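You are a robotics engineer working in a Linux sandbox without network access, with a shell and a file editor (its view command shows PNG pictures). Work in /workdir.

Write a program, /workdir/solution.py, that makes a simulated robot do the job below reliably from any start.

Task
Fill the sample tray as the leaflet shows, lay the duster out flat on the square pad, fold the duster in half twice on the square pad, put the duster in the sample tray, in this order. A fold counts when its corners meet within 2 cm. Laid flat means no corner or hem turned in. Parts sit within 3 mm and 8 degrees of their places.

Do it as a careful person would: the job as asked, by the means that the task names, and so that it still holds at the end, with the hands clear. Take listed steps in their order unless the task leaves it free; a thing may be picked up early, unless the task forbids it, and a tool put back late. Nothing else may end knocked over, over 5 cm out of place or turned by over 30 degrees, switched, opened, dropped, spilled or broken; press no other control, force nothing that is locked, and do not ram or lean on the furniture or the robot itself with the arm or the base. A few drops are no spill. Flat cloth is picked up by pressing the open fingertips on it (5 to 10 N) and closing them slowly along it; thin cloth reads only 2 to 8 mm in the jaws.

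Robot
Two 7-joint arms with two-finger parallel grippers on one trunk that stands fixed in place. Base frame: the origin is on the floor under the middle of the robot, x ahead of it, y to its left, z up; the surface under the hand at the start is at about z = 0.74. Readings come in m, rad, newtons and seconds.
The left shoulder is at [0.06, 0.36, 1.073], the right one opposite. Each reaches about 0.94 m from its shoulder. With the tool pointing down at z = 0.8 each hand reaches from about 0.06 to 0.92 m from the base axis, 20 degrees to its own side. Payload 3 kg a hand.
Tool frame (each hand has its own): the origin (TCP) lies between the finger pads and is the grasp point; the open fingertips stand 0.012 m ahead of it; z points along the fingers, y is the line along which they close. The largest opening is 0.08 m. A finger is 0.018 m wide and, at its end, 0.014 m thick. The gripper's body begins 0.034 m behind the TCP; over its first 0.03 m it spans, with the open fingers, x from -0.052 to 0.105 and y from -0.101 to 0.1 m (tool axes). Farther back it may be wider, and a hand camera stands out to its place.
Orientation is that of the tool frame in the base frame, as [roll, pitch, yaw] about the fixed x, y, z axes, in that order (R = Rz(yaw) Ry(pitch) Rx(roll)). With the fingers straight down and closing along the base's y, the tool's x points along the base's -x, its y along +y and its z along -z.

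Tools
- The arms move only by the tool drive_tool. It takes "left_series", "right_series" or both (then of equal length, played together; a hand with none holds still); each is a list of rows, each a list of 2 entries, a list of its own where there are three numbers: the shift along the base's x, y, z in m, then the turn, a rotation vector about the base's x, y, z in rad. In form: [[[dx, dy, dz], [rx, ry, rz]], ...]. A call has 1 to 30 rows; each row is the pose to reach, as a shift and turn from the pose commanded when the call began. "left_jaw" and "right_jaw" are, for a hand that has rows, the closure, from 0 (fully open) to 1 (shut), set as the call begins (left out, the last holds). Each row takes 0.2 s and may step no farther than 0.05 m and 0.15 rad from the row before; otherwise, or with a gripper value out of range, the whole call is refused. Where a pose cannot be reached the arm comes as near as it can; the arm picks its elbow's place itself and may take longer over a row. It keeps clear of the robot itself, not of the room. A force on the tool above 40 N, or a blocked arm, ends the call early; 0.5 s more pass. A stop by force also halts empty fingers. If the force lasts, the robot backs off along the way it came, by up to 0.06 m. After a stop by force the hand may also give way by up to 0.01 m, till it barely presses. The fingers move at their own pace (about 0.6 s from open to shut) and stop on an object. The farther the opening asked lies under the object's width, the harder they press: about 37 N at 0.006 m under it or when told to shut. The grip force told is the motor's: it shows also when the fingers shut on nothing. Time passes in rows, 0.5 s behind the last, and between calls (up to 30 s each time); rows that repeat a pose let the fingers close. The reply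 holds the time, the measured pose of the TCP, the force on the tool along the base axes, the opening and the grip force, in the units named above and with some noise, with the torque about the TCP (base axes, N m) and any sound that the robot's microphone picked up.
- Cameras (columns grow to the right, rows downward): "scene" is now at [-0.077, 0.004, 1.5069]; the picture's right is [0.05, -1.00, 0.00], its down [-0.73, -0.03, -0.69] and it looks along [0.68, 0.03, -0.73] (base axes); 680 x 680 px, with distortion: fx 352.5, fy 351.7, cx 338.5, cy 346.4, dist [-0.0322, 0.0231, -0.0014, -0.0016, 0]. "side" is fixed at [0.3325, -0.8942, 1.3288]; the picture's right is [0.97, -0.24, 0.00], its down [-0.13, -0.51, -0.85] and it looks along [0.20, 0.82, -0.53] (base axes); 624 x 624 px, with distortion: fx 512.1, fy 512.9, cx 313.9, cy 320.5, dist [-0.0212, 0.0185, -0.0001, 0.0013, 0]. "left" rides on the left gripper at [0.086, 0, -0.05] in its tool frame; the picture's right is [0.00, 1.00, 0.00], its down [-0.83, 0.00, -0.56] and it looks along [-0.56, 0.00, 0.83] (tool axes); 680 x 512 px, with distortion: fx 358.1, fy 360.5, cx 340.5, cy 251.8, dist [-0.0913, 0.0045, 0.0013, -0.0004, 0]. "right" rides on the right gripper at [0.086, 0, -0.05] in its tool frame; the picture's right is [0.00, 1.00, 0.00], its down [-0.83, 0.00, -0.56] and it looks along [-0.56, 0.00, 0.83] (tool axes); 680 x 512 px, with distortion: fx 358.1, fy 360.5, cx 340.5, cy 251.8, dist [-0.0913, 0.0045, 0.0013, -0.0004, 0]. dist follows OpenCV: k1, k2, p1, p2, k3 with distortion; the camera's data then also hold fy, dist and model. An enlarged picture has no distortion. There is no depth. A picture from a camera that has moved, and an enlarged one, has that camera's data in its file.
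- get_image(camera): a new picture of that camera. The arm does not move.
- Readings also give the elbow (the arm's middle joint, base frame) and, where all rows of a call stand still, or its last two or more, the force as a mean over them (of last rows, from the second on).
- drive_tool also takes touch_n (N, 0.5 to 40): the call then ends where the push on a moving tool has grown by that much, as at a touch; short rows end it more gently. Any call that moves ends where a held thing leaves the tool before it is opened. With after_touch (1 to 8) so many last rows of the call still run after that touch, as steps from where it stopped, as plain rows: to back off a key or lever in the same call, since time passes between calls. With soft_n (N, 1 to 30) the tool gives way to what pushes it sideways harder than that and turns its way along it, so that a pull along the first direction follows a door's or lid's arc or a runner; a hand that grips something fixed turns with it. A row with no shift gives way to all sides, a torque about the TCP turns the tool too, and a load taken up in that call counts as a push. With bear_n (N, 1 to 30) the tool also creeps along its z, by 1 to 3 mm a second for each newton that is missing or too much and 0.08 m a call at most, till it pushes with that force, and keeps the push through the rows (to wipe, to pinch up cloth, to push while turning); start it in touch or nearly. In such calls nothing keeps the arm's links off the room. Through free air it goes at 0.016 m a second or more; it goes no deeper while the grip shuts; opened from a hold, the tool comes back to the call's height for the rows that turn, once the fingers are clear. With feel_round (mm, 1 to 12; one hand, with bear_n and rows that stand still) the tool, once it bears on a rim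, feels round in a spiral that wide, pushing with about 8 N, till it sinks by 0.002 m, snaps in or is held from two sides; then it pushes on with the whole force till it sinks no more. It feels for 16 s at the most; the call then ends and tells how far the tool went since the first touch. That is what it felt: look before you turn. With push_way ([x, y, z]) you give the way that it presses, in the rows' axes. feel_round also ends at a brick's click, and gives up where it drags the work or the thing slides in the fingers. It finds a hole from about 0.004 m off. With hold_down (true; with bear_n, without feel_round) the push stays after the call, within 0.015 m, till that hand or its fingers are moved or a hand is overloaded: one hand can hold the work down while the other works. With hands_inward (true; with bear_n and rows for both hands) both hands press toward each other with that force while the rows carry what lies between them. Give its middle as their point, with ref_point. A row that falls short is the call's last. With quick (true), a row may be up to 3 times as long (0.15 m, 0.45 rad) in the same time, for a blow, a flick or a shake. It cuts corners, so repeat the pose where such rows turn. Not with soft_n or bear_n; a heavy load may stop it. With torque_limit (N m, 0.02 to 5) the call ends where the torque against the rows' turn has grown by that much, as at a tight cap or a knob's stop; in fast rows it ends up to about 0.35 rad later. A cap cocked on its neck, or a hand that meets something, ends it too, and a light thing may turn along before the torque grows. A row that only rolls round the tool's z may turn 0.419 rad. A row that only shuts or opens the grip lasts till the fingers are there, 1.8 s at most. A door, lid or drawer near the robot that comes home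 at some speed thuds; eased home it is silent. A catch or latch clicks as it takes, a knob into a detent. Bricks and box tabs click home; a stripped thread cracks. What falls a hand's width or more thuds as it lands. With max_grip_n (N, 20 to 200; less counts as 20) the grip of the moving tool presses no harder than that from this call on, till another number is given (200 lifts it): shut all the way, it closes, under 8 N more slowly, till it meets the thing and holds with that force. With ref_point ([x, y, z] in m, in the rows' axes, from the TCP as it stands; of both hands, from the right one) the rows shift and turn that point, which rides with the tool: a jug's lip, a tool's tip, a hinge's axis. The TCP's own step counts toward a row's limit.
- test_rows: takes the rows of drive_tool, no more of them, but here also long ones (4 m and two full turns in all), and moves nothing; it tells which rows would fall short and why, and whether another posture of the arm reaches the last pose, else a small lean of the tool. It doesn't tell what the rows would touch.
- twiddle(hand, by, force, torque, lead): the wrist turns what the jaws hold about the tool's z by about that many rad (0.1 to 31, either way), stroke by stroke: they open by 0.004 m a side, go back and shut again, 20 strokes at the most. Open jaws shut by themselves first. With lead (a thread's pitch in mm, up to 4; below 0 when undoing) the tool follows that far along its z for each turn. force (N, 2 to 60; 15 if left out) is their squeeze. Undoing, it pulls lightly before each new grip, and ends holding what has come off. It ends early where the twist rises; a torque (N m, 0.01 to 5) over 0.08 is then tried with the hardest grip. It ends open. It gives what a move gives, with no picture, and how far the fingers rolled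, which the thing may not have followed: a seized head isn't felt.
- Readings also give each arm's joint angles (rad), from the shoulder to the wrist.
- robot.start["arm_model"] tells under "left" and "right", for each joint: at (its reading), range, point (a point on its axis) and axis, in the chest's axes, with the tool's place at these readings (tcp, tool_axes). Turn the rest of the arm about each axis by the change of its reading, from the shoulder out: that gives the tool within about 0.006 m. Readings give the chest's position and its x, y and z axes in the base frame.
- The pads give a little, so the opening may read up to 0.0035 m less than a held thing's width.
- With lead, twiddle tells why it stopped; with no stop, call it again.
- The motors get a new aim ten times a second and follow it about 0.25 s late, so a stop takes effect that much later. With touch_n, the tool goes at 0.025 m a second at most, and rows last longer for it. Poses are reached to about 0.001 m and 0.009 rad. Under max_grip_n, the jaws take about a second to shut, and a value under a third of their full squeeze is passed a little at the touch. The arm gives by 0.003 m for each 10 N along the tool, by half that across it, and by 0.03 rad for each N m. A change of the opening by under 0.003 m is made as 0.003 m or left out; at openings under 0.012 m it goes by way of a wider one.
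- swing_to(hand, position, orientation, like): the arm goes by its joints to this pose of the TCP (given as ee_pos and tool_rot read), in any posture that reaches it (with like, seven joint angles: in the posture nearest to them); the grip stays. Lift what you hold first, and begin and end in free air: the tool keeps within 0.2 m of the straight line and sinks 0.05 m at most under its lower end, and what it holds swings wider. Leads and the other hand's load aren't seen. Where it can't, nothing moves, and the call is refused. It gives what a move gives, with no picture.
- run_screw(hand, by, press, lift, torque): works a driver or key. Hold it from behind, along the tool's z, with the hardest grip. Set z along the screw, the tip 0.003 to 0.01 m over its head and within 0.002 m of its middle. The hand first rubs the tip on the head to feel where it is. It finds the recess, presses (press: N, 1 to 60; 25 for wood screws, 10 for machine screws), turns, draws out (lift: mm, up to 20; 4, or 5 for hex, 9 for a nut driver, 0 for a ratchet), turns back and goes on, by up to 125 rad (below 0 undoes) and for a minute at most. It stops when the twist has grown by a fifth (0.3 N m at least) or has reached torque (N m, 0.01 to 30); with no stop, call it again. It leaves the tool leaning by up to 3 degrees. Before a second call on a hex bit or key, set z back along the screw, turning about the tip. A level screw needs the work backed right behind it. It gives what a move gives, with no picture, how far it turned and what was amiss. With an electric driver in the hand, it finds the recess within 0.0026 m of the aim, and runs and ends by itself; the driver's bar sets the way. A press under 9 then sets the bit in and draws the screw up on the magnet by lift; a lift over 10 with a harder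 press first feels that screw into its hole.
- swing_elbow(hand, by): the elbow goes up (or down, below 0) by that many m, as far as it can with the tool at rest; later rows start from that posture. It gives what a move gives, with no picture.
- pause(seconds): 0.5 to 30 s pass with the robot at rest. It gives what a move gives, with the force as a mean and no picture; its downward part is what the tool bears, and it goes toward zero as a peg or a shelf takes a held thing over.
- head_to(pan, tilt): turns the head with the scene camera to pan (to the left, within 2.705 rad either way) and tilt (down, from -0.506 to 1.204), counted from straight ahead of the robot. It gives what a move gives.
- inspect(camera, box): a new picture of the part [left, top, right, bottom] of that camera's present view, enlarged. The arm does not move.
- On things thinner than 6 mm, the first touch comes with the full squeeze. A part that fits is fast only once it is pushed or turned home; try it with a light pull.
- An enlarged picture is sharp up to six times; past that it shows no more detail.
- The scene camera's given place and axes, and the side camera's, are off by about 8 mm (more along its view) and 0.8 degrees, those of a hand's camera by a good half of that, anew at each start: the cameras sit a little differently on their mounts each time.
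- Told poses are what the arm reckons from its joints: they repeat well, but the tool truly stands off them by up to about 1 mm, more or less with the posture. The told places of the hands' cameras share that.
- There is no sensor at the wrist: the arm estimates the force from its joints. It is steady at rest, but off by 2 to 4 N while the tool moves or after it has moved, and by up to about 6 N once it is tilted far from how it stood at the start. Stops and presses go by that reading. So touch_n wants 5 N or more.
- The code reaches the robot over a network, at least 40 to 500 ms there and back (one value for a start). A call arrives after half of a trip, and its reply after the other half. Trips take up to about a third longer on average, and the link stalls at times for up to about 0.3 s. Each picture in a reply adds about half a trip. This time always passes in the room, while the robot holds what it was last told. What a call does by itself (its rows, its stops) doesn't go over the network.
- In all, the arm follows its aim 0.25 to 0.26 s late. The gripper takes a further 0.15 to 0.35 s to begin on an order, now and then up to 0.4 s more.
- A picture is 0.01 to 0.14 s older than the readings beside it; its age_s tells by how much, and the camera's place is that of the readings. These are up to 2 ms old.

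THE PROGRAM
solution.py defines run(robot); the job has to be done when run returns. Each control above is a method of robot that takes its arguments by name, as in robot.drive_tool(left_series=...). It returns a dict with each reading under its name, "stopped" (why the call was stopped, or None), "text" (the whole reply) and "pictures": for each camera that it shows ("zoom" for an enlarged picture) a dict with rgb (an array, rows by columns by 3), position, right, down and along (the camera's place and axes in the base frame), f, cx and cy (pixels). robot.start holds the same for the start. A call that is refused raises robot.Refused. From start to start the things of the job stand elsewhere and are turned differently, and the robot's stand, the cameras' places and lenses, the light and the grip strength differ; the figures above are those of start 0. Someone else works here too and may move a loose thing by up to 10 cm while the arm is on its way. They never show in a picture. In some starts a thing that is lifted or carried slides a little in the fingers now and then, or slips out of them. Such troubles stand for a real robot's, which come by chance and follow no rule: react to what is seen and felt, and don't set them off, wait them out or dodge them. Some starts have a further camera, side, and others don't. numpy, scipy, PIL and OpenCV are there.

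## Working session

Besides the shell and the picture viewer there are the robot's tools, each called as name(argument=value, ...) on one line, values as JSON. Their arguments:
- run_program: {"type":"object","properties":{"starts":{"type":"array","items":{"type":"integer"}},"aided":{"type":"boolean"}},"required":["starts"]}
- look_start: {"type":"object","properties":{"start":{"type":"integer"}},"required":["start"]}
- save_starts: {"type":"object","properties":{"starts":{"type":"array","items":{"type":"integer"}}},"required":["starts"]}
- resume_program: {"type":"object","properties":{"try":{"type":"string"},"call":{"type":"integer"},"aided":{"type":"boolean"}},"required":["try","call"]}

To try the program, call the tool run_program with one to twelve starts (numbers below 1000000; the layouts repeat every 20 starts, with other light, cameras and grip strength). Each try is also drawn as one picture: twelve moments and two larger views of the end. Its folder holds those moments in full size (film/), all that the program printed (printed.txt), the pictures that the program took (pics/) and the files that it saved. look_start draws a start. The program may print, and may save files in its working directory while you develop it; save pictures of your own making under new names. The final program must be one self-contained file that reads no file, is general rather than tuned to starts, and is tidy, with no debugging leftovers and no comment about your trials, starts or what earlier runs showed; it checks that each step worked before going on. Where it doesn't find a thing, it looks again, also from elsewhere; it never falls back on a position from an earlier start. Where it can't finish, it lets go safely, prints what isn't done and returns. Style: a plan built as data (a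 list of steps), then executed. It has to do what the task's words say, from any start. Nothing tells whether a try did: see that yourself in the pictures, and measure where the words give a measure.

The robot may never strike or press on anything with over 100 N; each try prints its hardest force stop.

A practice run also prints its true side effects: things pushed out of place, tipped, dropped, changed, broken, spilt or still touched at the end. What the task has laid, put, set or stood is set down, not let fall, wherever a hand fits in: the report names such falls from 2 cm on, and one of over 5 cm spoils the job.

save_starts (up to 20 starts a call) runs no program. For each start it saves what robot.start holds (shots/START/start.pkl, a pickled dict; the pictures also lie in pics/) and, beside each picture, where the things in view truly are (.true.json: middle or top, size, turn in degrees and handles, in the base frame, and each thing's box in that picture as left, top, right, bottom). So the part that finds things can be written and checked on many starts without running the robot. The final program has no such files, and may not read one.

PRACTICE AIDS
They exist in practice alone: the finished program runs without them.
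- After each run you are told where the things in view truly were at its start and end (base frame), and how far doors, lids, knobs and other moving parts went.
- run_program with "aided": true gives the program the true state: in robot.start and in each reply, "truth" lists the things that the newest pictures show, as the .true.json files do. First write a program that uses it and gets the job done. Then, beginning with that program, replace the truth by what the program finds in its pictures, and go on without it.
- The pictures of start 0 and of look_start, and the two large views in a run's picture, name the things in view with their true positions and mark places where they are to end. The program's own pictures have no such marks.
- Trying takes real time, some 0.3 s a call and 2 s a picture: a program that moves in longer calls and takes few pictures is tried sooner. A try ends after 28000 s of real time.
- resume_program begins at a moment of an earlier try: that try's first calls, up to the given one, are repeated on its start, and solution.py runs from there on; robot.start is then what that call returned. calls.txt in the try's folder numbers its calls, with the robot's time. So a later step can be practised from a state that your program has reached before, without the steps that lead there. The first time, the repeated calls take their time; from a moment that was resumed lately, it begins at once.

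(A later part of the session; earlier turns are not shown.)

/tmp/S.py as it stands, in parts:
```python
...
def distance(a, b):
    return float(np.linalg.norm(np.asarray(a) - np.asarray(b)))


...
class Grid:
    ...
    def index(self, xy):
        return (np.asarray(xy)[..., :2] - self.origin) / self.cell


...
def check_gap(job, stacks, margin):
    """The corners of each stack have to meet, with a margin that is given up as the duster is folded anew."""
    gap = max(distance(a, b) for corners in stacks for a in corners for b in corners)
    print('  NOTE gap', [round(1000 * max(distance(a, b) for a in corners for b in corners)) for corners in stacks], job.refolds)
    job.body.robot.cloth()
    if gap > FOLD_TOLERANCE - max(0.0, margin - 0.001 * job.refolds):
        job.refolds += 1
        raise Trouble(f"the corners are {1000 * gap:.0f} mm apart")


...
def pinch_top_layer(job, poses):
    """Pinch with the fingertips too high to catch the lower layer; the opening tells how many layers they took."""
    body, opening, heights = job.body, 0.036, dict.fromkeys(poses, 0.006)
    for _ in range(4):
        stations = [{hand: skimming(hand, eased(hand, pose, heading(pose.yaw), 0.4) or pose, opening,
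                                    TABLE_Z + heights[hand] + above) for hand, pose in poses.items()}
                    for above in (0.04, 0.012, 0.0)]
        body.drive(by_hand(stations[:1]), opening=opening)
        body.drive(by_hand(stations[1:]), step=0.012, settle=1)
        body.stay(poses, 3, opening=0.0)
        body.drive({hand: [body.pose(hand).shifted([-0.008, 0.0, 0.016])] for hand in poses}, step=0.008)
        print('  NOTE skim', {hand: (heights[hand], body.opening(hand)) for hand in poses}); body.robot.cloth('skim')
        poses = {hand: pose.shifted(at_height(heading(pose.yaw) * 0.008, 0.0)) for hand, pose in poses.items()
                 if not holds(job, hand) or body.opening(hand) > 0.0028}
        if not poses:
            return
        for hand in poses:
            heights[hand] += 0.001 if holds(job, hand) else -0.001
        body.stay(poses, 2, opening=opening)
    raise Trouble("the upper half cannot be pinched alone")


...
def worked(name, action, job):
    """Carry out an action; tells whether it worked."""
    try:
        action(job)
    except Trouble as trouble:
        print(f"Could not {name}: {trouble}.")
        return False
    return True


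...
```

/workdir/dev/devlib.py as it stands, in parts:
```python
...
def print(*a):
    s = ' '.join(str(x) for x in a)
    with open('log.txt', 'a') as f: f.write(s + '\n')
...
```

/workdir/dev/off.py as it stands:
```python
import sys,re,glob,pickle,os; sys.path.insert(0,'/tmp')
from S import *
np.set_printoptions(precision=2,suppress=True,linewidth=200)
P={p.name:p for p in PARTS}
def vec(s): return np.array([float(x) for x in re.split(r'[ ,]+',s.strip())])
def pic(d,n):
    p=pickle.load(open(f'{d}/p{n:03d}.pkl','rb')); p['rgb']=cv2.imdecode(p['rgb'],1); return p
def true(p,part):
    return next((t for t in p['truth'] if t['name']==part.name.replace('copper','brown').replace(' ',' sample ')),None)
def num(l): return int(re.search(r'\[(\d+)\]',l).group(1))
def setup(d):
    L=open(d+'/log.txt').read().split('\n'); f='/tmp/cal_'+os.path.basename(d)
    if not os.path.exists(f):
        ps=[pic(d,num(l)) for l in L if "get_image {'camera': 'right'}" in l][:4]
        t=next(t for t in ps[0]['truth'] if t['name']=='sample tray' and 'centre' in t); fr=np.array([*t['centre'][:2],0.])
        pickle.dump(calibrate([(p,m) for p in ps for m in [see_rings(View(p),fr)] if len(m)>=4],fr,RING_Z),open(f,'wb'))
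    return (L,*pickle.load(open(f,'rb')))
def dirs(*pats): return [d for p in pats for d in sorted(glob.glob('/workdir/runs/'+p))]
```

run_program(starts=[140,149,153,155,160,165,169,173,125,127,130,134], aided=true)

```text
start 140: the program ran to its end; ended at 880 s after 379 calls; force stops 1, the hardest at 40 N; side effects: st cloth is still touched; picture: runs/071_start140/film.png
truly, at the start (base frame, m): gold sample reflector middle [0.425, -0.36, 0.754], turned -36.0 degrees; white sample reflector middle [0.524, -0.363, 0.754], turned -171.0 degrees; silver sample reflector middle [0.629, -0.297, 0.754], turned -92.0 degrees; brown sample reflector middle [0.779, -0.44, 0.754], turned -75.0 degrees; black sample reflector middle [0.79, -0.361, 0.754], turned -107.0 degrees; blue sample lens middle [0.816, -0.209, 0.751], turned 6.0 degrees; pink sample lens middle [0.667, -0.404, 0.751], turned 147.0 degrees; red sample lens middle [0.707, -0.334, 0.751], turned 170.0 degrees; purple sample lens middle [0.43, -0.474, 0.751], turned 30.0 degrees; yellow sample lens middle [0.508, -0.426, 0.751], turned 78.0 degrees; green sample lens middle [0.795, -0.297, 0.751], turned 84.0 degrees; duster middle [0.693, 0.518, 0.754], its own corners [[0.639, 0.593, 0.741], [0.629, 0.509, 0.741], [0.766, 0.445, 0.742], [0.812, 0.573, 0.741]], 36% lying open; square pad top [0.6, 0.225, 0.742], turned -90.0 degrees; sample tray top [0.667, -0.11, 0.745], turned -90.0 degrees; sample tray middle [0.6, -0.11, 0.754], turned -90.0 degrees
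truly, at the end (base frame, m): gold sample reflector middle [0.425, -0.36, 0.754], turned -36.0 degrees; white sample reflector middle [0.524, -0.363, 0.754], turned -171.0 degrees; silver sample reflector middle [0.629, -0.297, 0.754], turned -92.0 degrees; brown sample reflector middle [0.779, -0.44, 0.754], turned -75.0 degrees; black sample reflector middle [0.79, -0.361, 0.754], turned -107.0 degrees; blue sample lens middle [0.816, -0.209, 0.751], turned 6.0 degrees; pink sample lens middle [0.667, -0.404, 0.751], turned 147.0 degrees; red sample lens middle [0.707, -0.334, 0.751], turned 170.0 degrees; purple sample lens middle [0.43, -0.474, 0.751], turned 30.0 degrees; yellow sample lens middle [0.508, -0.426, 0.751], turned 78.0 degrees; green sample lens middle [0.795, -0.297, 0.751], turned 84.0 degrees; duster middle [0.484, 0.096, 0.979], its own corners [[0.484, 0.134, 1.134], [0.533, 0.074, 0.912], [0.471, 0.067, 0.817], [0.427, 0.136, 0.946]], 9% lying open; square pad top [0.6, 0.225, 0.742], turned -90.0 degrees; sample tray top [0.667, -0.11, 0.745], turned -90.0 degrees; sample tray middle [0.6, -0.11, 0.754], turned -90.0 degrees
EXC ^^^^^^^^^^^^^^
  File "solution.py", line 216, in call
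    reply = getattr(self.robot, control)(**arguments)
  File "solution.py", line 2080, in g
    if time.time()-_T0>CAP: raise SystemError('real time cap')
                            ^^^^^^^^^^^^^^^^^^^^^^^^^^^^^^^^^^
SystemError: real time cap

start 149: the program ran to its end; ended at 761 s after 397 calls; force stops 2, the hardest at 40 N; side effects: none; picture: runs/071_start149/film.png
truly, at the start (base frame, m): gold sample reflector middle [0.403, -0.516, 0.754], turned 93.0 degrees; white sample reflector middle [0.588, -0.691, 0.754], turned 176.0 degrees; silver sample reflector middle [0.64, -0.62, 0.754], turned -170.0 degrees; brown sample reflector middle [0.352, -0.6, 0.754], turned -20.0 degrees; black sample reflector middle [0.592, -0.52, 0.754], turned -40.0 degrees; blue sample lens middle [0.444, -0.597, 0.751], turned -105.0 degrees; pink sample lens middle [0.464, -0.529, 0.751], turned -118.0 degrees; red sample lens middle [0.425, -0.712, 0.751], turned 39.0 degrees; purple sample lens middle [0.662, -0.501, 0.751], turned 139.0 degrees; yellow sample lens middle [0.525, -0.718, 0.751], turned -156.0 degrees; green sample lens middle [0.677, -0.557, 0.751], turned 18.0 degrees; duster middle [0.541, 0.327, 0.756], its own corners [[0.516, 0.395, 0.741], [0.475, 0.328, 0.742], [0.597, 0.248, 0.741], [0.651, 0.41, 0.745]], 37% lying open; square pad top [0.5, 0.025, 0.742], turned -90.0 degrees; sample tray top [0.567, -0.31, 0.745], turned -90.0 degrees
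truly, at the end (base frame, m): gold sample reflector middle [0.403, -0.516, 0.754], turned 93.0 degrees; white sample reflector middle [0.588, -0.691, 0.754], turned 176.0 degrees; silver sample reflector middle [0.64, -0.62, 0.754], turned -170.0 degrees; brown sample reflector middle [0.352, -0.6, 0.754], turned -20.0 degrees; black sample reflector middle [0.592, -0.52, 0.754], turned -40.0 degrees; blue sample lens middle [0.444, -0.597, 0.751], turned -105.0 degrees; pink sample lens middle [0.464, -0.529, 0.751], turned -118.0 degrees; red sample lens middle [0.425, -0.712, 0.751], turned 39.0 degrees; purple sample lens middle [0.662, -0.501, 0.751], turned 139.0 degrees; yellow sample lens middle [0.525, -0.718, 0.751], turned -156.0 degrees; green sample lens middle [0.677, -0.557, 0.751], turned 18.0 degrees; duster middle [0.577, -0.337, 0.752], its own corners [[0.636, -0.273, 0.761], [0.63, -0.276, 0.751], [0.631, -0.268, 0.752], [0.628, -0.271, 0.749]], 25% lying open; square pad top [0.5, 0.025, 0.742], turned -90.0 degrees; sample tray top [0.567, -0.31, 0.745], turned -90.0 degrees; folded blue t-shirt middle [0.548, 0.673, 0.769], turned -89.0 degrees; strap box middle [0.3, 0.755, 0.751], turned -95.0 degrees

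start 153: the program ran to its end; ended at 859 s after 420 calls; force stops 2, the hardest at 40 N; side effects: none; picture: runs/071_start153/film.png
truly, at the start (base frame, m): gold sample reflector middle [0.465, -0.304, 0.754], turned 103.0 degrees; white sample reflector middle [0.679, -0.359, 0.754], turned -10.0 degrees; silver sample reflector middle [0.539, -0.424, 0.754], turned -81.0 degrees; brown sample reflector middle [0.734, -0.429, 0.754], turned 148.0 degrees; black sample reflector middle [0.632, -0.454, 0.754], turned 172.0 degrees; blue sample lens middle [0.423, -0.377, 0.751], turned 22.0 degrees; pink sample lens middle [0.527, -0.485, 0.751], turned 3.0 degrees; red sample lens middle [0.43, -0.483, 0.751], turned -92.0 degrees; purple sample lens middle [0.815, -0.26, 0.751], turned 72.0 degrees; yellow sample lens middle [0.745, -0.353, 0.751], turned -120.0 degrees; green sample lens middle [0.537, -0.306, 0.751], turned -25.0 degrees; duster middle [0.65, 0.514, 0.756], its own corners [[0.545, 0.549, 0.741], [0.579, 0.503, 0.741], [0.739, 0.455, 0.741], [0.69, 0.639, 0.741]], 40% lying open; square pad top [0.6, 0.225, 0.742], turned -90.0 degrees; sample tray top [0.667, -0.11, 0.745], turned -90.0 degrees; sample tray middle [0.6, -0.11, 0.754], turned -90.0 degrees
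truly, at the end (base frame, m): gold sample reflector middle [0.465, -0.304, 0.754], turned 103.0 degrees; white sample reflector middle [0.679, -0.359, 0.754], turned -10.0 degrees; silver sample reflector middle [0.539, -0.424, 0.754], turned -81.0 degrees; brown sample reflector middle [0.734, -0.429, 0.754], turned 148.0 degrees; black sample reflector middle [0.632, -0.454, 0.754], turned 172.0 degrees; blue sample lens middle [0.423, -0.377, 0.751], turned 22.0 degrees; pink sample lens middle [0.527, -0.485, 0.751], turned 3.0 degrees; red sample lens middle [0.43, -0.483, 0.751], turned -92.0 degrees; purple sample lens middle [0.815, -0.26, 0.751], turned 72.0 degrees; yellow sample lens middle [0.745, -0.353, 0.751], turned -120.0 degrees; green sample lens middle [0.537, -0.306, 0.751], turned -25.0 degrees; duster middle [0.478, 0.419, 0.752], its own corners [[0.462, 0.296, 0.754], [0.458, 0.305, 0.743], [0.454, 0.44, 0.743], [0.479, 0.459, 0.783]], 31% lying open; square pad top [0.6, 0.225, 0.742], turned -90.0 degrees; sample tray top [0.667, -0.11, 0.745], turned -90.0 degrees; folded blue t-shirt middle [0.648, 0.873, 0.769], turned -89.0 degrees; sample tray middle [0.6, -0.11, 0.754], turned -90.0 degrees
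EXC ^^^^^^^^^^^^^^
  File "solution.py", line 216, in call
    reply = getattr(self.robot, control)(**arguments)
  File "solution.py", line 2080, in g
    if time.time()-_T0>CAP: raise SystemError('real time cap')
                            ^^^^^^^^^^^^^^^^^^^^^^^^^^^^^^^^^^
SystemError: real time cap

start 155: the program ran to its end; ended at 746 s after 366 calls; force stops 2, the hardest at 40 N; side effects: st cloth is still touched; picture: runs/071_start155/film.png
truly, at the start (base frame, m): gold sample reflector middle [0.305, -0.511, 0.754], turned -112.0 degrees; white sample reflector middle [0.658, -0.481, 0.754], turned 69.0 degrees; silver sample reflector middle [0.303, -0.367, 0.754], turned -156.0 degrees; brown sample reflector middle [0.47, -0.423, 0.754], turned 136.0 degrees; black sample reflector middle [0.552, -0.384, 0.754], turned -141.0 degrees; blue sample lens middle [0.471, -0.504, 0.751], turned 141.0 degrees; pink sample lens middle [0.666, -0.418, 0.751], turned -154.0 degrees; red sample lens middle [0.387, -0.392, 0.751], turned 149.0 degrees; purple sample lens middle [0.446, -0.332, 0.751], turned 2.0 degrees; yellow sample lens middle [0.296, -0.426, 0.751], turned -89.0 degrees; green sample lens middle [0.539, -0.485, 0.751], turned 77.0 degrees; duster middle [0.515, 0.45, 0.754], its own corners [[0.459, 0.516, 0.741], [0.453, 0.433, 0.741], [0.586, 0.379, 0.742], [0.603, 0.548, 0.741]], 40% lying open; square pad top [0.45, 0.175, 0.742], turned -90.0 degrees; sample tray top [0.516, -0.16, 0.745], turned -90.0 degrees; sample tray leaflet middle [0.8, -0.211, 0.873], turned -90.0 degrees; sample tray middle [0.45, -0.16, 0.754], turned -90.0 degrees
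truly, at the end (base frame, m): gold sample reflector middle [0.305, -0.511, 0.754], turned -112.0 degrees; white sample reflector middle [0.658, -0.481, 0.754], turned 69.0 degrees; silver sample reflector middle [0.303, -0.367, 0.754], turned -156.0 degrees; brown sample reflector middle [0.47, -0.423, 0.754], turned 136.0 degrees; black sample reflector middle [0.552, -0.384, 0.754], turned -141.0 degrees; blue sample lens middle [0.471, -0.504, 0.751], turned 141.0 degrees; pink sample lens middle [0.666, -0.418, 0.751], turned -154.0 degrees; red sample lens middle [0.387, -0.392, 0.751], turned 149.0 degrees; purple sample lens middle [0.446, -0.332, 0.751], turned 2.0 degrees; yellow sample lens middle [0.296, -0.426, 0.751], turned -89.0 degrees; green sample lens middle [0.539, -0.485, 0.751], turned 77.0 degrees; duster middle [0.606, 0.246, 0.749], its own corners [[0.691, 0.412, 0.764], [0.564, 0.246, 0.75], [0.573, 0.074, 0.762], [0.509, 0.28, 0.757]], 41% lying open; square pad top [0.45, 0.175, 0.742], turned -90.0 degrees; sample tray top [0.516, -0.16, 0.745], turned -90.0 degrees; sample tray middle [0.45, -0.16, 0.754], turned -90.0 degrees; sample tray leaflet middle [0.8, -0.211, 0.873], turned -90.0 degrees
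EXC ^^^^^^^^^^^^^^
  File "solution.py", line 216, in call
    reply = getattr(self.robot, control)(**arguments)
  File "solution.py", line 2080, in g
    if time.time()-_T0>CAP: raise SystemError('real time cap')
                            ^^^^^^^^^^^^^^^^^^^^^^^^^^^^^^^^^^
SystemError: real time cap

start 160: the program ran to its end; ended at 750 s after 375 calls; force stops 0; side effects: st cloth is still touched; picture: runs/071_start160/film.png
truly, at the start (base frame, m): gold sample reflector middle [0.425, -0.36, 0.754], turned -36.0 degrees; white sample reflector middle [0.524, -0.363, 0.754], turned -171.0 degrees; silver sample reflector middle [0.629, -0.297, 0.754], turned -92.0 degrees; brown sample reflector middle [0.779, -0.44, 0.754], turned -75.0 degrees; black sample reflector middle [0.79, -0.361, 0.754], turned -107.0 degrees; blue sample lens middle [0.816, -0.209, 0.751], turned 6.0 degrees; pink sample lens middle [0.667, -0.404, 0.751], turned 147.0 degrees; red sample lens middle [0.707, -0.334, 0.751], turned 170.0 degrees; purple sample lens middle [0.43, -0.474, 0.751], turned 30.0 degrees; yellow sample lens middle [0.508, -0.426, 0.751], turned 78.0 degrees; green sample lens middle [0.795, -0.297, 0.751], turned 84.0 degrees; duster middle [0.693, 0.518, 0.754], its own corners [[0.639, 0.593, 0.741], [0.629, 0.509, 0.741], [0.766, 0.445, 0.742], [0.812, 0.573, 0.741]], 36% lying open; square pad top [0.6, 0.225, 0.742], turned -90.0 degrees; sample tray top [0.667, -0.11, 0.745], turned -90.0 degrees; sample tray middle [0.6, -0.11, 0.754], turned -90.0 degrees
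truly, at the end (base frame, m): gold sample reflector middle [0.425, -0.36, 0.754], turned -36.0 degrees; white sample reflector middle [0.524, -0.363, 0.754], turned -171.0 degrees; silver sample reflector middle [0.629, -0.297, 0.754], turned -92.0 degrees; brown sample reflector middle [0.779, -0.44, 0.754], turned -75.0 degrees; black sample reflector middle [0.79, -0.361, 0.754], turned -107.0 degrees; blue sample lens middle [0.816, -0.209, 0.751], turned 6.0 degrees; pink sample lens middle [0.667, -0.404, 0.751], turned 147.0 degrees; red sample lens middle [0.707, -0.334, 0.751], turned 170.0 degrees; purple sample lens middle [0.43, -0.474, 0.751], turned 30.0 degrees; yellow sample lens middle [0.508, -0.426, 0.751], turned 78.0 degrees; green sample lens middle [0.795, -0.297, 0.751], turned 84.0 degrees; duster middle [0.377, 0.392, 0.948], its own corners [[0.344, 0.402, 0.847], [0.309, 0.221, 1.002], [0.364, 0.394, 0.848], [0.446, 0.545, 0.991]], 14% lying open; square pad top [0.6, 0.225, 0.742], turned -90.0 degrees; sample tray top [0.667, -0.11, 0.745], turned -90.0 degrees; folded blue t-shirt middle [0.648, 0.873, 0.769], turned -89.0 degrees
EXC ^^^^^^^^^^^^^^
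  File "solution.py", line 216, in call
    reply = getattr(self.robot, control)(**arguments)
  File "solution.py", line 2080, in g
    if time.time()-_T0>CAP: raise SystemError('real time cap')
                            ^^^^^^^^^^^^^^^^^^^^^^^^^^^^^^^^^^
SystemError: real time cap

start 165: the program ran to its end; ended at 515 s after 257 calls; force stops 0; side effects: none; picture: runs/071_start165/film.png
truly, at the start (base frame, m): gold sample reflector middle [0.662, -0.368, 0.754], turned -24.0 degrees; white sample reflector middle [0.564, -0.459, 0.754], turned 171.0 degrees; silver sample reflector middle [0.474, -0.375, 0.754], turned 46.0 degrees; brown sample reflector middle [0.493, -0.476, 0.754], turned -20.0 degrees; black sample reflector middle [0.553, -0.37, 0.754], turned -75.0 degrees; blue sample lens middle [0.528, -0.556, 0.751], turned 13.0 degrees; pink sample lens middle [0.312, -0.359, 0.751], turned 172.0 degrees; red sample lens middle [0.409, -0.381, 0.751], turned -80.0 degrees; purple sample lens middle [0.414, -0.431, 0.751], turned 4.0 degrees; yellow sample lens middle [0.585, -0.535, 0.751], turned -35.0 degrees; green sample lens middle [0.732, -0.387, 0.751], turned -2.0 degrees; duster middle [0.439, 0.455, 0.754], its own corners [[0.385, 0.526, 0.741], [0.363, 0.448, 0.741], [0.515, 0.386, 0.741], [0.49, 0.529, 0.741]], 39% lying open; square pad top [0.45, 0.175, 0.742], turned -90.0 degrees; sample tray top [0.517, -0.16, 0.745], turned -90.0 degrees; sample tray middle [0.45, -0.16, 0.754], turned -90.0 degrees; sample tray leaflet middle [0.78, -0.094, 0.873], turned -102.0 degrees
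truly, at the end (base frame, m): gold sample reflector middle [0.662, -0.368, 0.754], turned -24.0 degrees; white sample reflector middle [0.564, -0.459, 0.754], turned 171.0 degrees; silver sample reflector middle [0.474, -0.375, 0.754], turned 46.0 degrees; brown sample reflector middle [0.493, -0.476, 0.754], turned -20.0 degrees; black sample reflector middle [0.553, -0.37, 0.754], turned -75.0 degrees; blue sample lens middle [0.528, -0.556, 0.751], turned 13.0 degrees; pink sample lens middle [0.312, -0.359, 0.751], turned 172.0 degrees; red sample lens middle [0.409, -0.381, 0.751], turned -80.0 degrees; purple sample lens middle [0.414, -0.431, 0.751], turned 4.0 degrees; yellow sample lens middle [0.585, -0.535, 0.751], turned -35.0 degrees; green sample lens middle [0.732, -0.387, 0.751], turned -2.0 degrees; duster middle [0.527, -0.184, 0.751], its own corners [[0.575, -0.111, 0.748], [0.577, -0.108, 0.754], [0.582, -0.112, 0.753], [0.575, -0.11, 0.746]], 24% lying open; square pad top [0.45, 0.175, 0.742], turned -90.0 degrees; sample tray top [0.517, -0.16, 0.745], turned -90.0 degrees; folded blue t-shirt middle [0.498, 0.823, 0.769], turned -89.0 degrees; folded blue t-shirt middle [0.505, 0.826, 0.749], turned -91.0 degrees

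start 169: the program ran to its end; ended at 449 s after 242 calls; force stops 0; side effects: none; picture: runs/071_start169/film.png
truly, at the start (base frame, m): gold sample reflector middle [0.403, -0.516, 0.754], turned 93.0 degrees; white sample reflector middle [0.588, -0.691, 0.754], turned 176.0 degrees; silver sample reflector middle [0.64, -0.62, 0.754], turned -170.0 degrees; brown sample reflector middle [0.352, -0.6, 0.754], turned -20.0 degrees; black sample reflector middle [0.592, -0.52, 0.754], turned -40.0 degrees; blue sample lens middle [0.444, -0.597, 0.751], turned -105.0 degrees; pink sample lens middle [0.464, -0.529, 0.751], turned -118.0 degrees; red sample lens middle [0.425, -0.712, 0.751], turned 39.0 degrees; purple sample lens middle [0.662, -0.501, 0.751], turned 139.0 degrees; yellow sample lens middle [0.525, -0.718, 0.751], turned -156.0 degrees; green sample lens middle [0.677, -0.557, 0.751], turned 18.0 degrees; duster middle [0.541, 0.327, 0.756], its own corners [[0.516, 0.395, 0.741], [0.475, 0.328, 0.742], [0.597, 0.248, 0.741], [0.651, 0.41, 0.745]], 37% lying open; square pad top [0.5, 0.025, 0.742], turned -90.0 degrees; sample tray top [0.567, -0.31, 0.745], turned -90.0 degrees; sample tray middle [0.5, -0.31, 0.754], turned -90.0 degrees; sample tray leaflet middle [0.854, -0.266, 0.873], turned -96.0 degrees
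truly, at the end (base frame, m): gold sample reflector middle [0.403, -0.516, 0.754], turned 93.0 degrees; white sample reflector middle [0.588, -0.691, 0.754], turned 176.0 degrees; silver sample reflector middle [0.64, -0.62, 0.754], turned -170.0 degrees; brown sample reflector middle [0.352, -0.6, 0.754], turned -20.0 degrees; black sample reflector middle [0.592, -0.52, 0.754], turned -40.0 degrees; blue sample lens middle [0.444, -0.597, 0.751], turned -105.0 degrees; pink sample lens middle [0.464, -0.529, 0.751], turned -118.0 degrees; red sample lens middle [0.425, -0.712, 0.751], turned 39.0 degrees; purple sample lens middle [0.662, -0.501, 0.751], turned 139.0 degrees; yellow sample lens middle [0.525, -0.718, 0.751], turned -156.0 degrees; green sample lens middle [0.677, -0.557, 0.751], turned 18.0 degrees; duster middle [0.571, -0.329, 0.75], its own corners [[0.622, -0.251, 0.746], [0.622, -0.261, 0.754], [0.613, -0.25, 0.756], [0.617, -0.25, 0.749]], 25% lying open; square pad top [0.5, 0.025, 0.742], turned -90.0 degrees; sample tray top [0.567, -0.31, 0.745], turned -90.0 degrees; folded blue t-shirt middle [0.548, 0.673, 0.769], turned -89.0 degrees; strap box middle [0.3, 0.755, 0.751], turned -95.0 degrees

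start 173: the program ran to its end; ended at 931 s after 482 calls; force stops 1, the hardest at 40 N; side effects: none; picture: runs/071_start173/film.png
truly, at the start (base frame, m): gold sample reflector middle [0.465, -0.304, 0.754], turned 103.0 degrees; white sample reflector middle [0.679, -0.359, 0.754], turned -10.0 degrees; silver sample reflector middle [0.539, -0.424, 0.754], turned -81.0 degrees; brown sample reflector middle [0.734, -0.429, 0.754], turned 148.0 degrees; black sample reflector middle [0.632, -0.454, 0.754], turned 172.0 degrees; blue sample lens middle [0.423, -0.377, 0.751], turned 22.0 degrees; pink sample lens middle [0.527, -0.485, 0.751], turned 3.0 degrees; red sample lens middle [0.43, -0.483, 0.751], turned -92.0 degrees; purple sample lens middle [0.815, -0.26, 0.751], turned 72.0 degrees; yellow sample lens middle [0.745, -0.353, 0.751], turned -120.0 degrees; green sample lens middle [0.537, -0.306, 0.751], turned -25.0 degrees; duster middle [0.65, 0.514, 0.756], its own corners [[0.545, 0.549, 0.741], [0.579, 0.503, 0.741], [0.739, 0.455, 0.741], [0.69, 0.639, 0.741]], 40% lying open; square pad top [0.6, 0.225, 0.742], turned -90.0 degrees; sample tray top [0.667, -0.11, 0.745], turned -90.0 degrees; sample tray middle [0.6, -0.11, 0.754], turned -90.0 degrees
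truly, at the end (base frame, m): gold sample reflector middle [0.465, -0.304, 0.754], turned 103.0 degrees; white sample reflector middle [0.679, -0.359, 0.754], turned -10.0 degrees; silver sample reflector middle [0.539, -0.424, 0.754], turned -81.0 degrees; brown sample reflector middle [0.734, -0.429, 0.754], turned 148.0 degrees; black sample reflector middle [0.632, -0.454, 0.754], turned 172.0 degrees; blue sample lens middle [0.423, -0.377, 0.751], turned 22.0 degrees; pink sample lens middle [0.527, -0.485, 0.751], turned 3.0 degrees; red sample lens middle [0.43, -0.483, 0.751], turned -92.0 degrees; purple sample lens middle [0.815, -0.26, 0.751], turned 72.0 degrees; yellow sample lens middle [0.745, -0.353, 0.751], turned -120.0 degrees; green sample lens middle [0.537, -0.306, 0.751], turned -25.0 degrees; duster middle [0.671, -0.133, 0.751], its own corners [[0.71, -0.05, 0.749], [0.716, -0.061, 0.749], [0.713, -0.057, 0.748], [0.708, -0.076, 0.755]], 25% lying open; square pad top [0.6, 0.225, 0.742], turned -90.0 degrees; sample tray top [0.667, -0.11, 0.745], turned -90.0 degrees

start 125: the program ran to its end; ended at 799 s after 386 calls; force stops 5, the hardest at 40 N; side effects: none; picture: runs/071_start125/film.png
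truly, at the start (base frame, m): gold sample reflector middle [0.662, -0.368, 0.754], turned -24.0 degrees; white sample reflector middle [0.563, -0.459, 0.754], turned 171.0 degrees; silver sample reflector middle [0.473, -0.375, 0.754], turned 46.0 degrees; brown sample reflector middle [0.493, -0.476, 0.754], turned -20.0 degrees; black sample reflector middle [0.553, -0.37, 0.754], turned -75.0 degrees; blue sample lens middle [0.527, -0.556, 0.751], turned 13.0 degrees; pink sample lens middle [0.312, -0.359, 0.751], turned 172.0 degrees; red sample lens middle [0.409, -0.382, 0.751], turned -80.0 degrees; purple sample lens middle [0.414, -0.431, 0.751], turned 4.0 degrees; yellow sample lens middle [0.585, -0.535, 0.751], turned -35.0 degrees; green sample lens middle [0.732, -0.387, 0.751], turned -2.0 degrees; duster middle [0.439, 0.455, 0.754], its own corners [[0.385, 0.525, 0.741], [0.364, 0.448, 0.741], [0.515, 0.386, 0.741], [0.49, 0.529, 0.741]], 39% lying open; square pad top [0.45, 0.175, 0.742], turned -90.0 degrees; sample tray top [0.516, -0.16, 0.745], turned -90.0 degrees; sample tray leaflet middle [0.78, -0.095, 0.873], turned -102.0 degrees; sample tray middle [0.45, -0.16, 0.754], turned -90.0 degrees
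truly, at the end (base frame, m): gold sample reflector middle [0.662, -0.368, 0.754], turned -24.0 degrees; white sample reflector middle [0.563, -0.459, 0.754], turned 171.0 degrees; silver sample reflector middle [0.473, -0.375, 0.754], turned 46.0 degrees; brown sample reflector middle [0.493, -0.476, 0.754], turned -20.0 degrees; black sample reflector middle [0.553, -0.37, 0.754], turned -75.0 degrees; blue sample lens middle [0.527, -0.556, 0.751], turned 13.0 degrees; pink sample lens middle [0.312, -0.359, 0.751], turned 172.0 degrees; red sample lens middle [0.409, -0.382, 0.751], turned -80.0 degrees; purple sample lens middle [0.414, -0.431, 0.751], turned 4.0 degrees; yellow sample lens middle [0.585, -0.535, 0.751], turned -35.0 degrees; green sample lens middle [0.732, -0.387, 0.751], turned -2.0 degrees; duster middle [0.468, 0.172, 0.744], its own corners [[0.6, 0.299, 0.752], [0.587, 0.047, 0.743], [0.34, 0.045, 0.747], [0.346, 0.283, 0.753]], 96% lying open; square pad top [0.45, 0.175, 0.742], turned -90.0 degrees; sample tray top [0.516, -0.16, 0.745], turned -90.0 degrees; sample tray middle [0.45, -0.16, 0.754], turned -90.0 degrees; sample tray leaflet middle [0.783, -0.095, 0.873], turned -102.0 degrees
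EXC ^^^^^^^^^^^^^^
  File "solution.py", line 216, in call
    reply = getattr(self.robot, control)(**arguments)
  File "solution.py", line 2080, in g
    if time.time()-_T0>CAP: raise SystemError('real time cap')
                            ^^^^^^^^^^^^^^^^^^^^^^^^^^^^^^^^^^
SystemError: real time cap

start 127: the program ran to its end; ended at 917 s after 473 calls; force stops 0; side effects: st cloth is still touched; picture: runs/071_start127/film.png
truly, at the start (base frame, m): gold sample reflector middle [0.659, -0.483, 0.754], turned -38.0 degrees; white sample reflector middle [0.581, -0.412, 0.754], turned -178.0 degrees; silver sample reflector middle [0.67, -0.411, 0.754], turned 2.0 degrees; brown sample reflector middle [0.752, -0.504, 0.754], turned -116.0 degrees; black sample reflector middle [0.772, -0.576, 0.754], turned 33.0 degrees; blue sample lens middle [0.861, -0.372, 0.751], turned -32.0 degrees; pink sample lens middle [0.536, -0.612, 0.751], turned 116.0 degrees; red sample lens middle [0.488, -0.448, 0.751], turned 12.0 degrees; purple sample lens middle [0.726, -0.4, 0.751], turned 127.0 degrees; yellow sample lens middle [0.526, -0.539, 0.751], turned 51.0 degrees; green sample lens middle [0.822, -0.47, 0.751], turned -4.0 degrees; duster middle [0.685, 0.425, 0.755], its own corners [[0.637, 0.495, 0.741], [0.615, 0.421, 0.741], [0.773, 0.329, 0.741], [0.798, 0.502, 0.742]], 45% lying open; square pad top [0.65, 0.125, 0.742], turned -90.0 degrees; sample tray top [0.717, -0.21, 0.745], turned -90.0 degrees; sample tray middle [0.65, -0.21, 0.754], turned -90.0 degrees
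truly, at the end (base frame, m): gold sample reflector middle [0.659, -0.483, 0.754], turned -38.0 degrees; white sample reflector middle [0.581, -0.412, 0.754], turned -178.0 degrees; silver sample reflector middle [0.67, -0.411, 0.754], turned 2.0 degrees; brown sample reflector middle [0.752, -0.504, 0.754], turned -116.0 degrees; black sample reflector middle [0.772, -0.576, 0.754], turned 33.0 degrees; blue sample lens middle [0.861, -0.372, 0.751], turned -32.0 degrees; pink sample lens middle [0.536, -0.612, 0.751], turned 116.0 degrees; red sample lens middle [0.488, -0.448, 0.751], turned 12.0 degrees; purple sample lens middle [0.726, -0.4, 0.751], turned 127.0 degrees; yellow sample lens middle [0.526, -0.539, 0.751], turned 51.0 degrees; green sample lens middle [0.822, -0.47, 0.751], turned -4.0 degrees; duster middle [0.653, 0.194, 0.749], its own corners [[0.626, 0.281, 0.743], [0.694, 0.345, 0.741], [0.522, 0.172, 0.743], [0.628, 0.054, 0.763]], 54% lying open; square pad top [0.65, 0.125, 0.742], turned -90.0 degrees; sample tray top [0.717, -0.21, 0.745], turned -90.0 degrees; sample tray middle [0.65, -0.21, 0.754], turned -90.0 degrees; sample tray leaflet middle [1.009, -0.128, 0.873], turned -92.0 degrees
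EXC ^^^^^^^^^^^^^^
  File "solution.py", line 216, in call
    reply = getattr(self.robot, control)(**arguments)
  File "solution.py", line 2080, in g
    if time.time()-_T0>CAP: raise SystemError('real time cap')
                            ^^^^^^^^^^^^^^^^^^^^^^^^^^^^^^^^^^
SystemError: real time cap

start 130: the program ran to its end; ended at 846 s after 381 calls; force stops 3, the hardest at 40 N; side effects: none; picture: runs/071_start130/film.png
truly, at the start (base frame, m): gold sample reflector middle [0.471, -0.571, 0.754], turned 68.0 degrees; white sample reflector middle [0.452, -0.386, 0.754], turned -6.0 degrees; silver sample reflector middle [0.486, -0.483, 0.754], turned -15.0 degrees; brown sample reflector middle [0.573, -0.569, 0.754], turned -80.0 degrees; black sample reflector middle [0.526, -0.41, 0.754], turned 75.0 degrees; blue sample lens middle [0.393, -0.5, 0.751], turned -168.0 degrees; pink sample lens middle [0.712, -0.486, 0.751], turned -154.0 degrees; red sample lens middle [0.284, -0.575, 0.751], turned 152.0 degrees; purple sample lens middle [0.621, -0.484, 0.751], turned -177.0 degrees; yellow sample lens middle [0.309, -0.458, 0.751], turned -21.0 degrees; green sample lens middle [0.378, -0.438, 0.751], turned 17.0 degrees; duster middle [0.503, 0.403, 0.757], its own corners [[0.461, 0.494, 0.741], [0.445, 0.395, 0.741], [0.584, 0.317, 0.741], [0.595, 0.478, 0.741]], 35% lying open; square pad top [0.45, 0.125, 0.742], turned -90.0 degrees; sample tray top [0.517, -0.21, 0.745], turned -90.0 degrees; sample tray middle [0.45, -0.21, 0.754], turned -90.0 degrees; sample tray leaflet middle [0.782, -0.198, 0.873], turned -101.0 degrees
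truly, at the end (base frame, m): gold sample reflector middle [0.471, -0.571, 0.754], turned 68.0 degrees; white sample reflector middle [0.452, -0.386, 0.754], turned -6.0 degrees; silver sample reflector middle [0.486, -0.483, 0.754], turned -15.0 degrees; brown sample reflector middle [0.573, -0.569, 0.754], turned -80.0 degrees; black sample reflector middle [0.526, -0.41, 0.754], turned 75.0 degrees; blue sample lens middle [0.393, -0.5, 0.751], turned -168.0 degrees; pink sample lens middle [0.712, -0.486, 0.751], turned -154.0 degrees; red sample lens middle [0.284, -0.575, 0.751], turned 152.0 degrees; purple sample lens middle [0.621, -0.484, 0.751], turned -177.0 degrees; yellow sample lens middle [0.309, -0.458, 0.751], turned -21.0 degrees; green sample lens middle [0.378, -0.438, 0.751], turned 17.0 degrees; duster middle [0.469, 0.123, 0.744], its own corners [[0.594, 0.249, 0.75], [0.343, 0.249, 0.754], [0.342, -0.001, 0.756], [0.593, -0.002, 0.743]], 94% lying open; square pad top [0.45, 0.125, 0.742], turned -90.0 degrees; sample tray top [0.517, -0.21, 0.745], turned -90.0 degrees; sample tray middle [0.45, -0.21, 0.754], turned -90.0 degrees; sample tray leaflet middle [0.782, -0.198, 0.873], turned -101.0 degrees
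EXC ^^^^^^^^^^^^^^
  File "solution.py", line 216, in call
    reply = getattr(self.robot, control)(**arguments)
  File "solution.py", line 2080, in g
    if time.time()-_T0>CAP: raise SystemError('real time cap')
                            ^^^^^^^^^^^^^^^^^^^^^^^^^^^^^^^^^^
SystemError: real time cap

start 134: the program ran to its end; ended at 779 s after 374 calls; force stops 0; side effects: none; picture: runs/071_start134/film.png
truly, at the start (base frame, m): gold sample reflector middle [0.594, -0.419, 0.754], turned -114.0 degrees; white sample reflector middle [0.703, -0.455, 0.754], turned -63.0 degrees; silver sample reflector middle [0.5, -0.56, 0.754], turned 140.0 degrees; brown sample reflector middle [0.744, -0.55, 0.754], turned -41.0 degrees; black sample reflector middle [0.751, -0.336, 0.754], turned 169.0 degrees; blue sample lens middle [0.786, -0.45, 0.751], turned -107.0 degrees; pink sample lens middle [0.663, -0.395, 0.751], turned 80.0 degrees; red sample lens middle [0.534, -0.382, 0.751], turned 130.0 degrees; purple sample lens middle [0.547, -0.491, 0.751], turned 95.0 degrees; yellow sample lens middle [0.477, -0.448, 0.751], turned -175.0 degrees; green sample lens middle [0.444, -0.367, 0.751], turned 24.0 degrees; duster middle [0.681, 0.441, 0.756], its own corners [[0.646, 0.509, 0.741], [0.619, 0.435, 0.742], [0.748, 0.372, 0.741], [0.767, 0.538, 0.745]], 35% lying open; square pad top [0.6, 0.175, 0.742], turned -90.0 degrees; sample tray top [0.667, -0.16, 0.745], turned -90.0 degrees; sample tray middle [0.6, -0.16, 0.754], turned -90.0 degrees; sample tray leaflet middle [0.935, -0.202, 0.873], turned -85.0 degrees
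truly, at the end (base frame, m): gold sample reflector middle [0.594, -0.419, 0.754], turned -114.0 degrees; white sample reflector middle [0.703, -0.455, 0.754], turned -63.0 degrees; silver sample reflector middle [0.5, -0.56, 0.754], turned 140.0 degrees; brown sample reflector middle [0.744, -0.55, 0.754], turned -41.0 degrees; black sample reflector middle [0.751, -0.336, 0.754], turned 169.0 degrees; blue sample lens middle [0.786, -0.45, 0.751], turned -107.0 degrees; pink sample lens middle [0.663, -0.395, 0.751], turned 80.0 degrees; red sample lens middle [0.534, -0.382, 0.751], turned 130.0 degrees; purple sample lens middle [0.547, -0.491, 0.751], turned 95.0 degrees; yellow sample lens middle [0.477, -0.448, 0.751], turned -175.0 degrees; green sample lens middle [0.444, -0.367, 0.751], turned 24.0 degrees; duster middle [0.667, -0.168, 0.75], its own corners [[0.693, -0.087, 0.748], [0.706, -0.086, 0.747], [0.709, -0.09, 0.758], [0.694, -0.081, 0.746]], 26% lying open; square pad top [0.6, 0.175, 0.742], turned -90.0 degrees; sample tray top [0.667, -0.16, 0.745], turned -90.0 degrees; strap box middle [0.4, 0.905, 0.751], turned -95.0 degrees; folded blue t-shirt middle [0.648, 0.823, 0.769], turned -89.0 degrees
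```

```bash
cd /workdir/dev; cat ../src/*.py > /tmp/S.py; cat > hist.py <<'E'
# compact history of the cloth stage
from off import *
def C(l): c=np.array(eval(l[l.index('[['):]))*1000; c[:,2]-=740; return c
for d in dirs(*sys.argv[1:]):
    s=d[-11:]+':'; on=False; L=open(d+'/log.txt').read().split('\n'); n=0; step=''
    for i,l in enumerate(L):
        if l.startswith('   ['): n=num(l)
        if l.startswith('STEP'):
            step=l; on='lay the' in l
            k='\n   LAY' if on else 'F2' if 'again' in l else 'F1' if 'in half' in l else 'STOW' if 'put the' in l else None
            if k: s+=' %s@%d'%(k,n)
        if l.startswith('Could not'): s+=' <%s>'%l.split(': ')[1][:26]
        if 'NOTE gap' in l:
            t=''
            if L[i+1].startswith('  TRUE'):
                c=C(L[i+1]); dd=sorted(distance(c[a,:2],c[b,:2]) for a in range(4) for b in range(a))
                if ',' in l: c=c[np.argsort(c[:,1])]; t='%d,%d'%(distance(c[0,:2],c[1,:2]),distance(c[2,:2],c[3,:2]))
                else: t='%d'%dd[-1]
            s+=' gap'+l[l.index('['):l.index(']')+1].replace(' ','')+'/'+t
        if 'NOTE skim' in l: s+=' sk('+' '.join('%s%.0f:%.1f'%(h[0],a*1000,b*1000) for h,(a,b) in eval(l[l.index('{'):]).items())+')'
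        if on:
            if l.startswith('  DO'): s+=' '+dict(trail='T',lay='L').get(l.split()[1],''.join(w[0] for w in l.split()[1].split('_')))
            if l.startswith('  SHAPE'): s+='.%02d'%min(99,100*float(l.split()[3]))
            if l.startswith('Laying'): s+='!'+l.split(': ')[1].split()[1][:4]
    print(s,'END',n)
E
python hist.py '071*'
```

```text
71_start125: 
   LAY@22.39 T.37.46 L.49 T.38 T.29 T.23.38 L.91.94 ic.95 cl.95.96 F1@237 gap[4,19]/5,22 <the corners are 19 mm apar> sk(l6:2.2 r6:2.0) 
   LAY@284.57 L.36 T.43.48 L.86.92 ic END 386
71_start127: 
   LAY@23.45 T.49 L.85 cl.94.96 F1@91 gap[19,2]/18,4 <the corners are 19 mm apar> sk(l6:0.5 r6:2.0) sk(l5:2.2) 
   LAY@142.95.96 cl.96.97 F1@182 gap[25,8]/26,13 <the corners are 25 mm apar> sk(l6:2.0 r6:0.0) sk(r5:1.8) 
   LAY@234.96 F1@240 gap[23,11]/18,12 <the corners are 23 mm apar> sk(l6:2.0 r6:0.0) sk(r5:2.0) 
   LAY@290.96.96 F1@309 gap[22,10]/22,14 <the corners are 22 mm apar> sk(l6:2.0 r6:2.0) 
   LAY@355.97.97 F1@373 gap[22,7]/19,6 <the corners are 22 mm apar> sk(l6:2.0 r6:1.8) 
   LAY@419.56 L.42 T.37 END 473
71_start130: 
   LAY@22.34 T.43 L.86.96 cl.96.97 bl.97 F1@117 gap[7,5]/6,2 <forced.> sk(l6:2.3 r6:1.7) 
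   LAY@163.54 L.45 T.50 L!dust.43 T.29.46 L.49 T.26.33.48 L.89 END 381
71_start134: 
   LAY@23.34 T.59 T.35.45 L.90 cl.93.94 ic.95 cs.94.95 bl.95 bs.97 L.97 ic.97 F1@221 gap[10,10]/8,9 <forced.> sk(l6:1.8 r6:1.8) 
   LAY@268.97 F1@275 gap[7,5]/6,5 F2@311 gap[15]/9 STOW@343 gap[19]/17 END 374
71_start140: 
   LAY@23.35 T.47 L.94 cl.95.96 F1@91 gap[5,12]/5,11 <forced.> sk(l6:2.2 r6:1.6) 
   LAY@137.48 L.47 T.44 L.82 L.75 T.55 L.90 cl.93.94 ic.94 F1@292 gap[11,20]/9,19 <the corners are 20 mm apar> sk(l6:2.4 r6:1.6) 
   LAY@337.55 L.39 T.29 END 379
71_start149: 
   LAY@23.38 T.62 L.96 ic.97.96 F1@92 gap[11,5]/10,3 <forced.> sk(l6:2.3 r6:1.6) 
   LAY@139.53 L.44 T.50 L!pinc.50 T.32.50 L.89 cl.94.95 ic.95 F1@297 gap[14,5]/3,9 F2@334 gap[8]/8 STOW@366 gap[13]/8 END 397
71_start153: 
   LAY@23.38 T.50 L.93 ic.95 cl.97.97 F1@102 gap[5,12]/8,10 <forced.> sk(l6:2.5 r6:2.5) 
   LAY@149.50 L.49 T.45 L.89 cl.95.96 F1@233 gap[25,15]/25,12 <the corners are 25 mm apar> sk(l6:0.0 r6:0.0) sk(l5:0.0 r5:0.0) sk(l4:2.2 r4:0.0) sk(r3:0.0) <the upper half cannot be p> 
   LAY@293.50 L.45 T.30.25.41.40 L.40 T.32.32 END 420
71_start155: 
   LAY@23.38 T.57 L.95.96 ic.97 F1@92 gap[4,8]/3,3 <forced.> sk(l6:2.5 r6:3.7) sk(r7:3.5) sk(r8:3.2) sk(r9:3.2) <the upper half cannot be p> 
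   LAY@152.47 L.50 T.28.29.32.32 T.42.47 T.33 L.50 T.28.41.39 L END 366
71_start160: 
   LAY@23.35 T!pinc.45 L!pinc.42 T.60 L.96 cl.97.98 F1@137 gap[7,6]/5,5 <forced.> sk(l6:2.3 r6:1.6) 
   LAY@183.55 L.47 T.45 L.64 T!dust.41 T.46 T.28.45 L.44 T.29 END 375
71_start165: 
   LAY@22.38 T.43 L.86.95 cl.96.97 F1@101 gap[6,3]/6,2 <forced.> sk(l6:1.7 r6:1.7) 
   LAY@147.96 F1@155 gap[6,3]/7,3 F2@191 gap[11]/10 STOW@226 gap[7]/7 END 257
71_start169: 
   LAY@22.37 T.45 L.93 cs.95.96 F1@89 gap[4,6]/4,5 <forced.> sk(l6:1.6 r6:1.6) 
   LAY@136.98 F1@144 gap[5,10]/5,9 F2@179 gap[17]/12 STOW@211 gap[10]/14 END 242
71_start173: 
   LAY@23.38 T.46 L.92 ic.96.97 cl.96.97 bl.97 F1@132 gap[2,5]/3,1 <forced.> sk(l6:2.4 r6:2.5) 
   LAY@178.49 L.45 T.36.37 L.86 cl.92.94 ic.95 cs.94.94 bl.95 cl.95.96 L.96 ic.96 F1@383 gap[7,5]/6,5 F2@420 gap[15]/25 STOW@452 gap[15]/26 END 482
```

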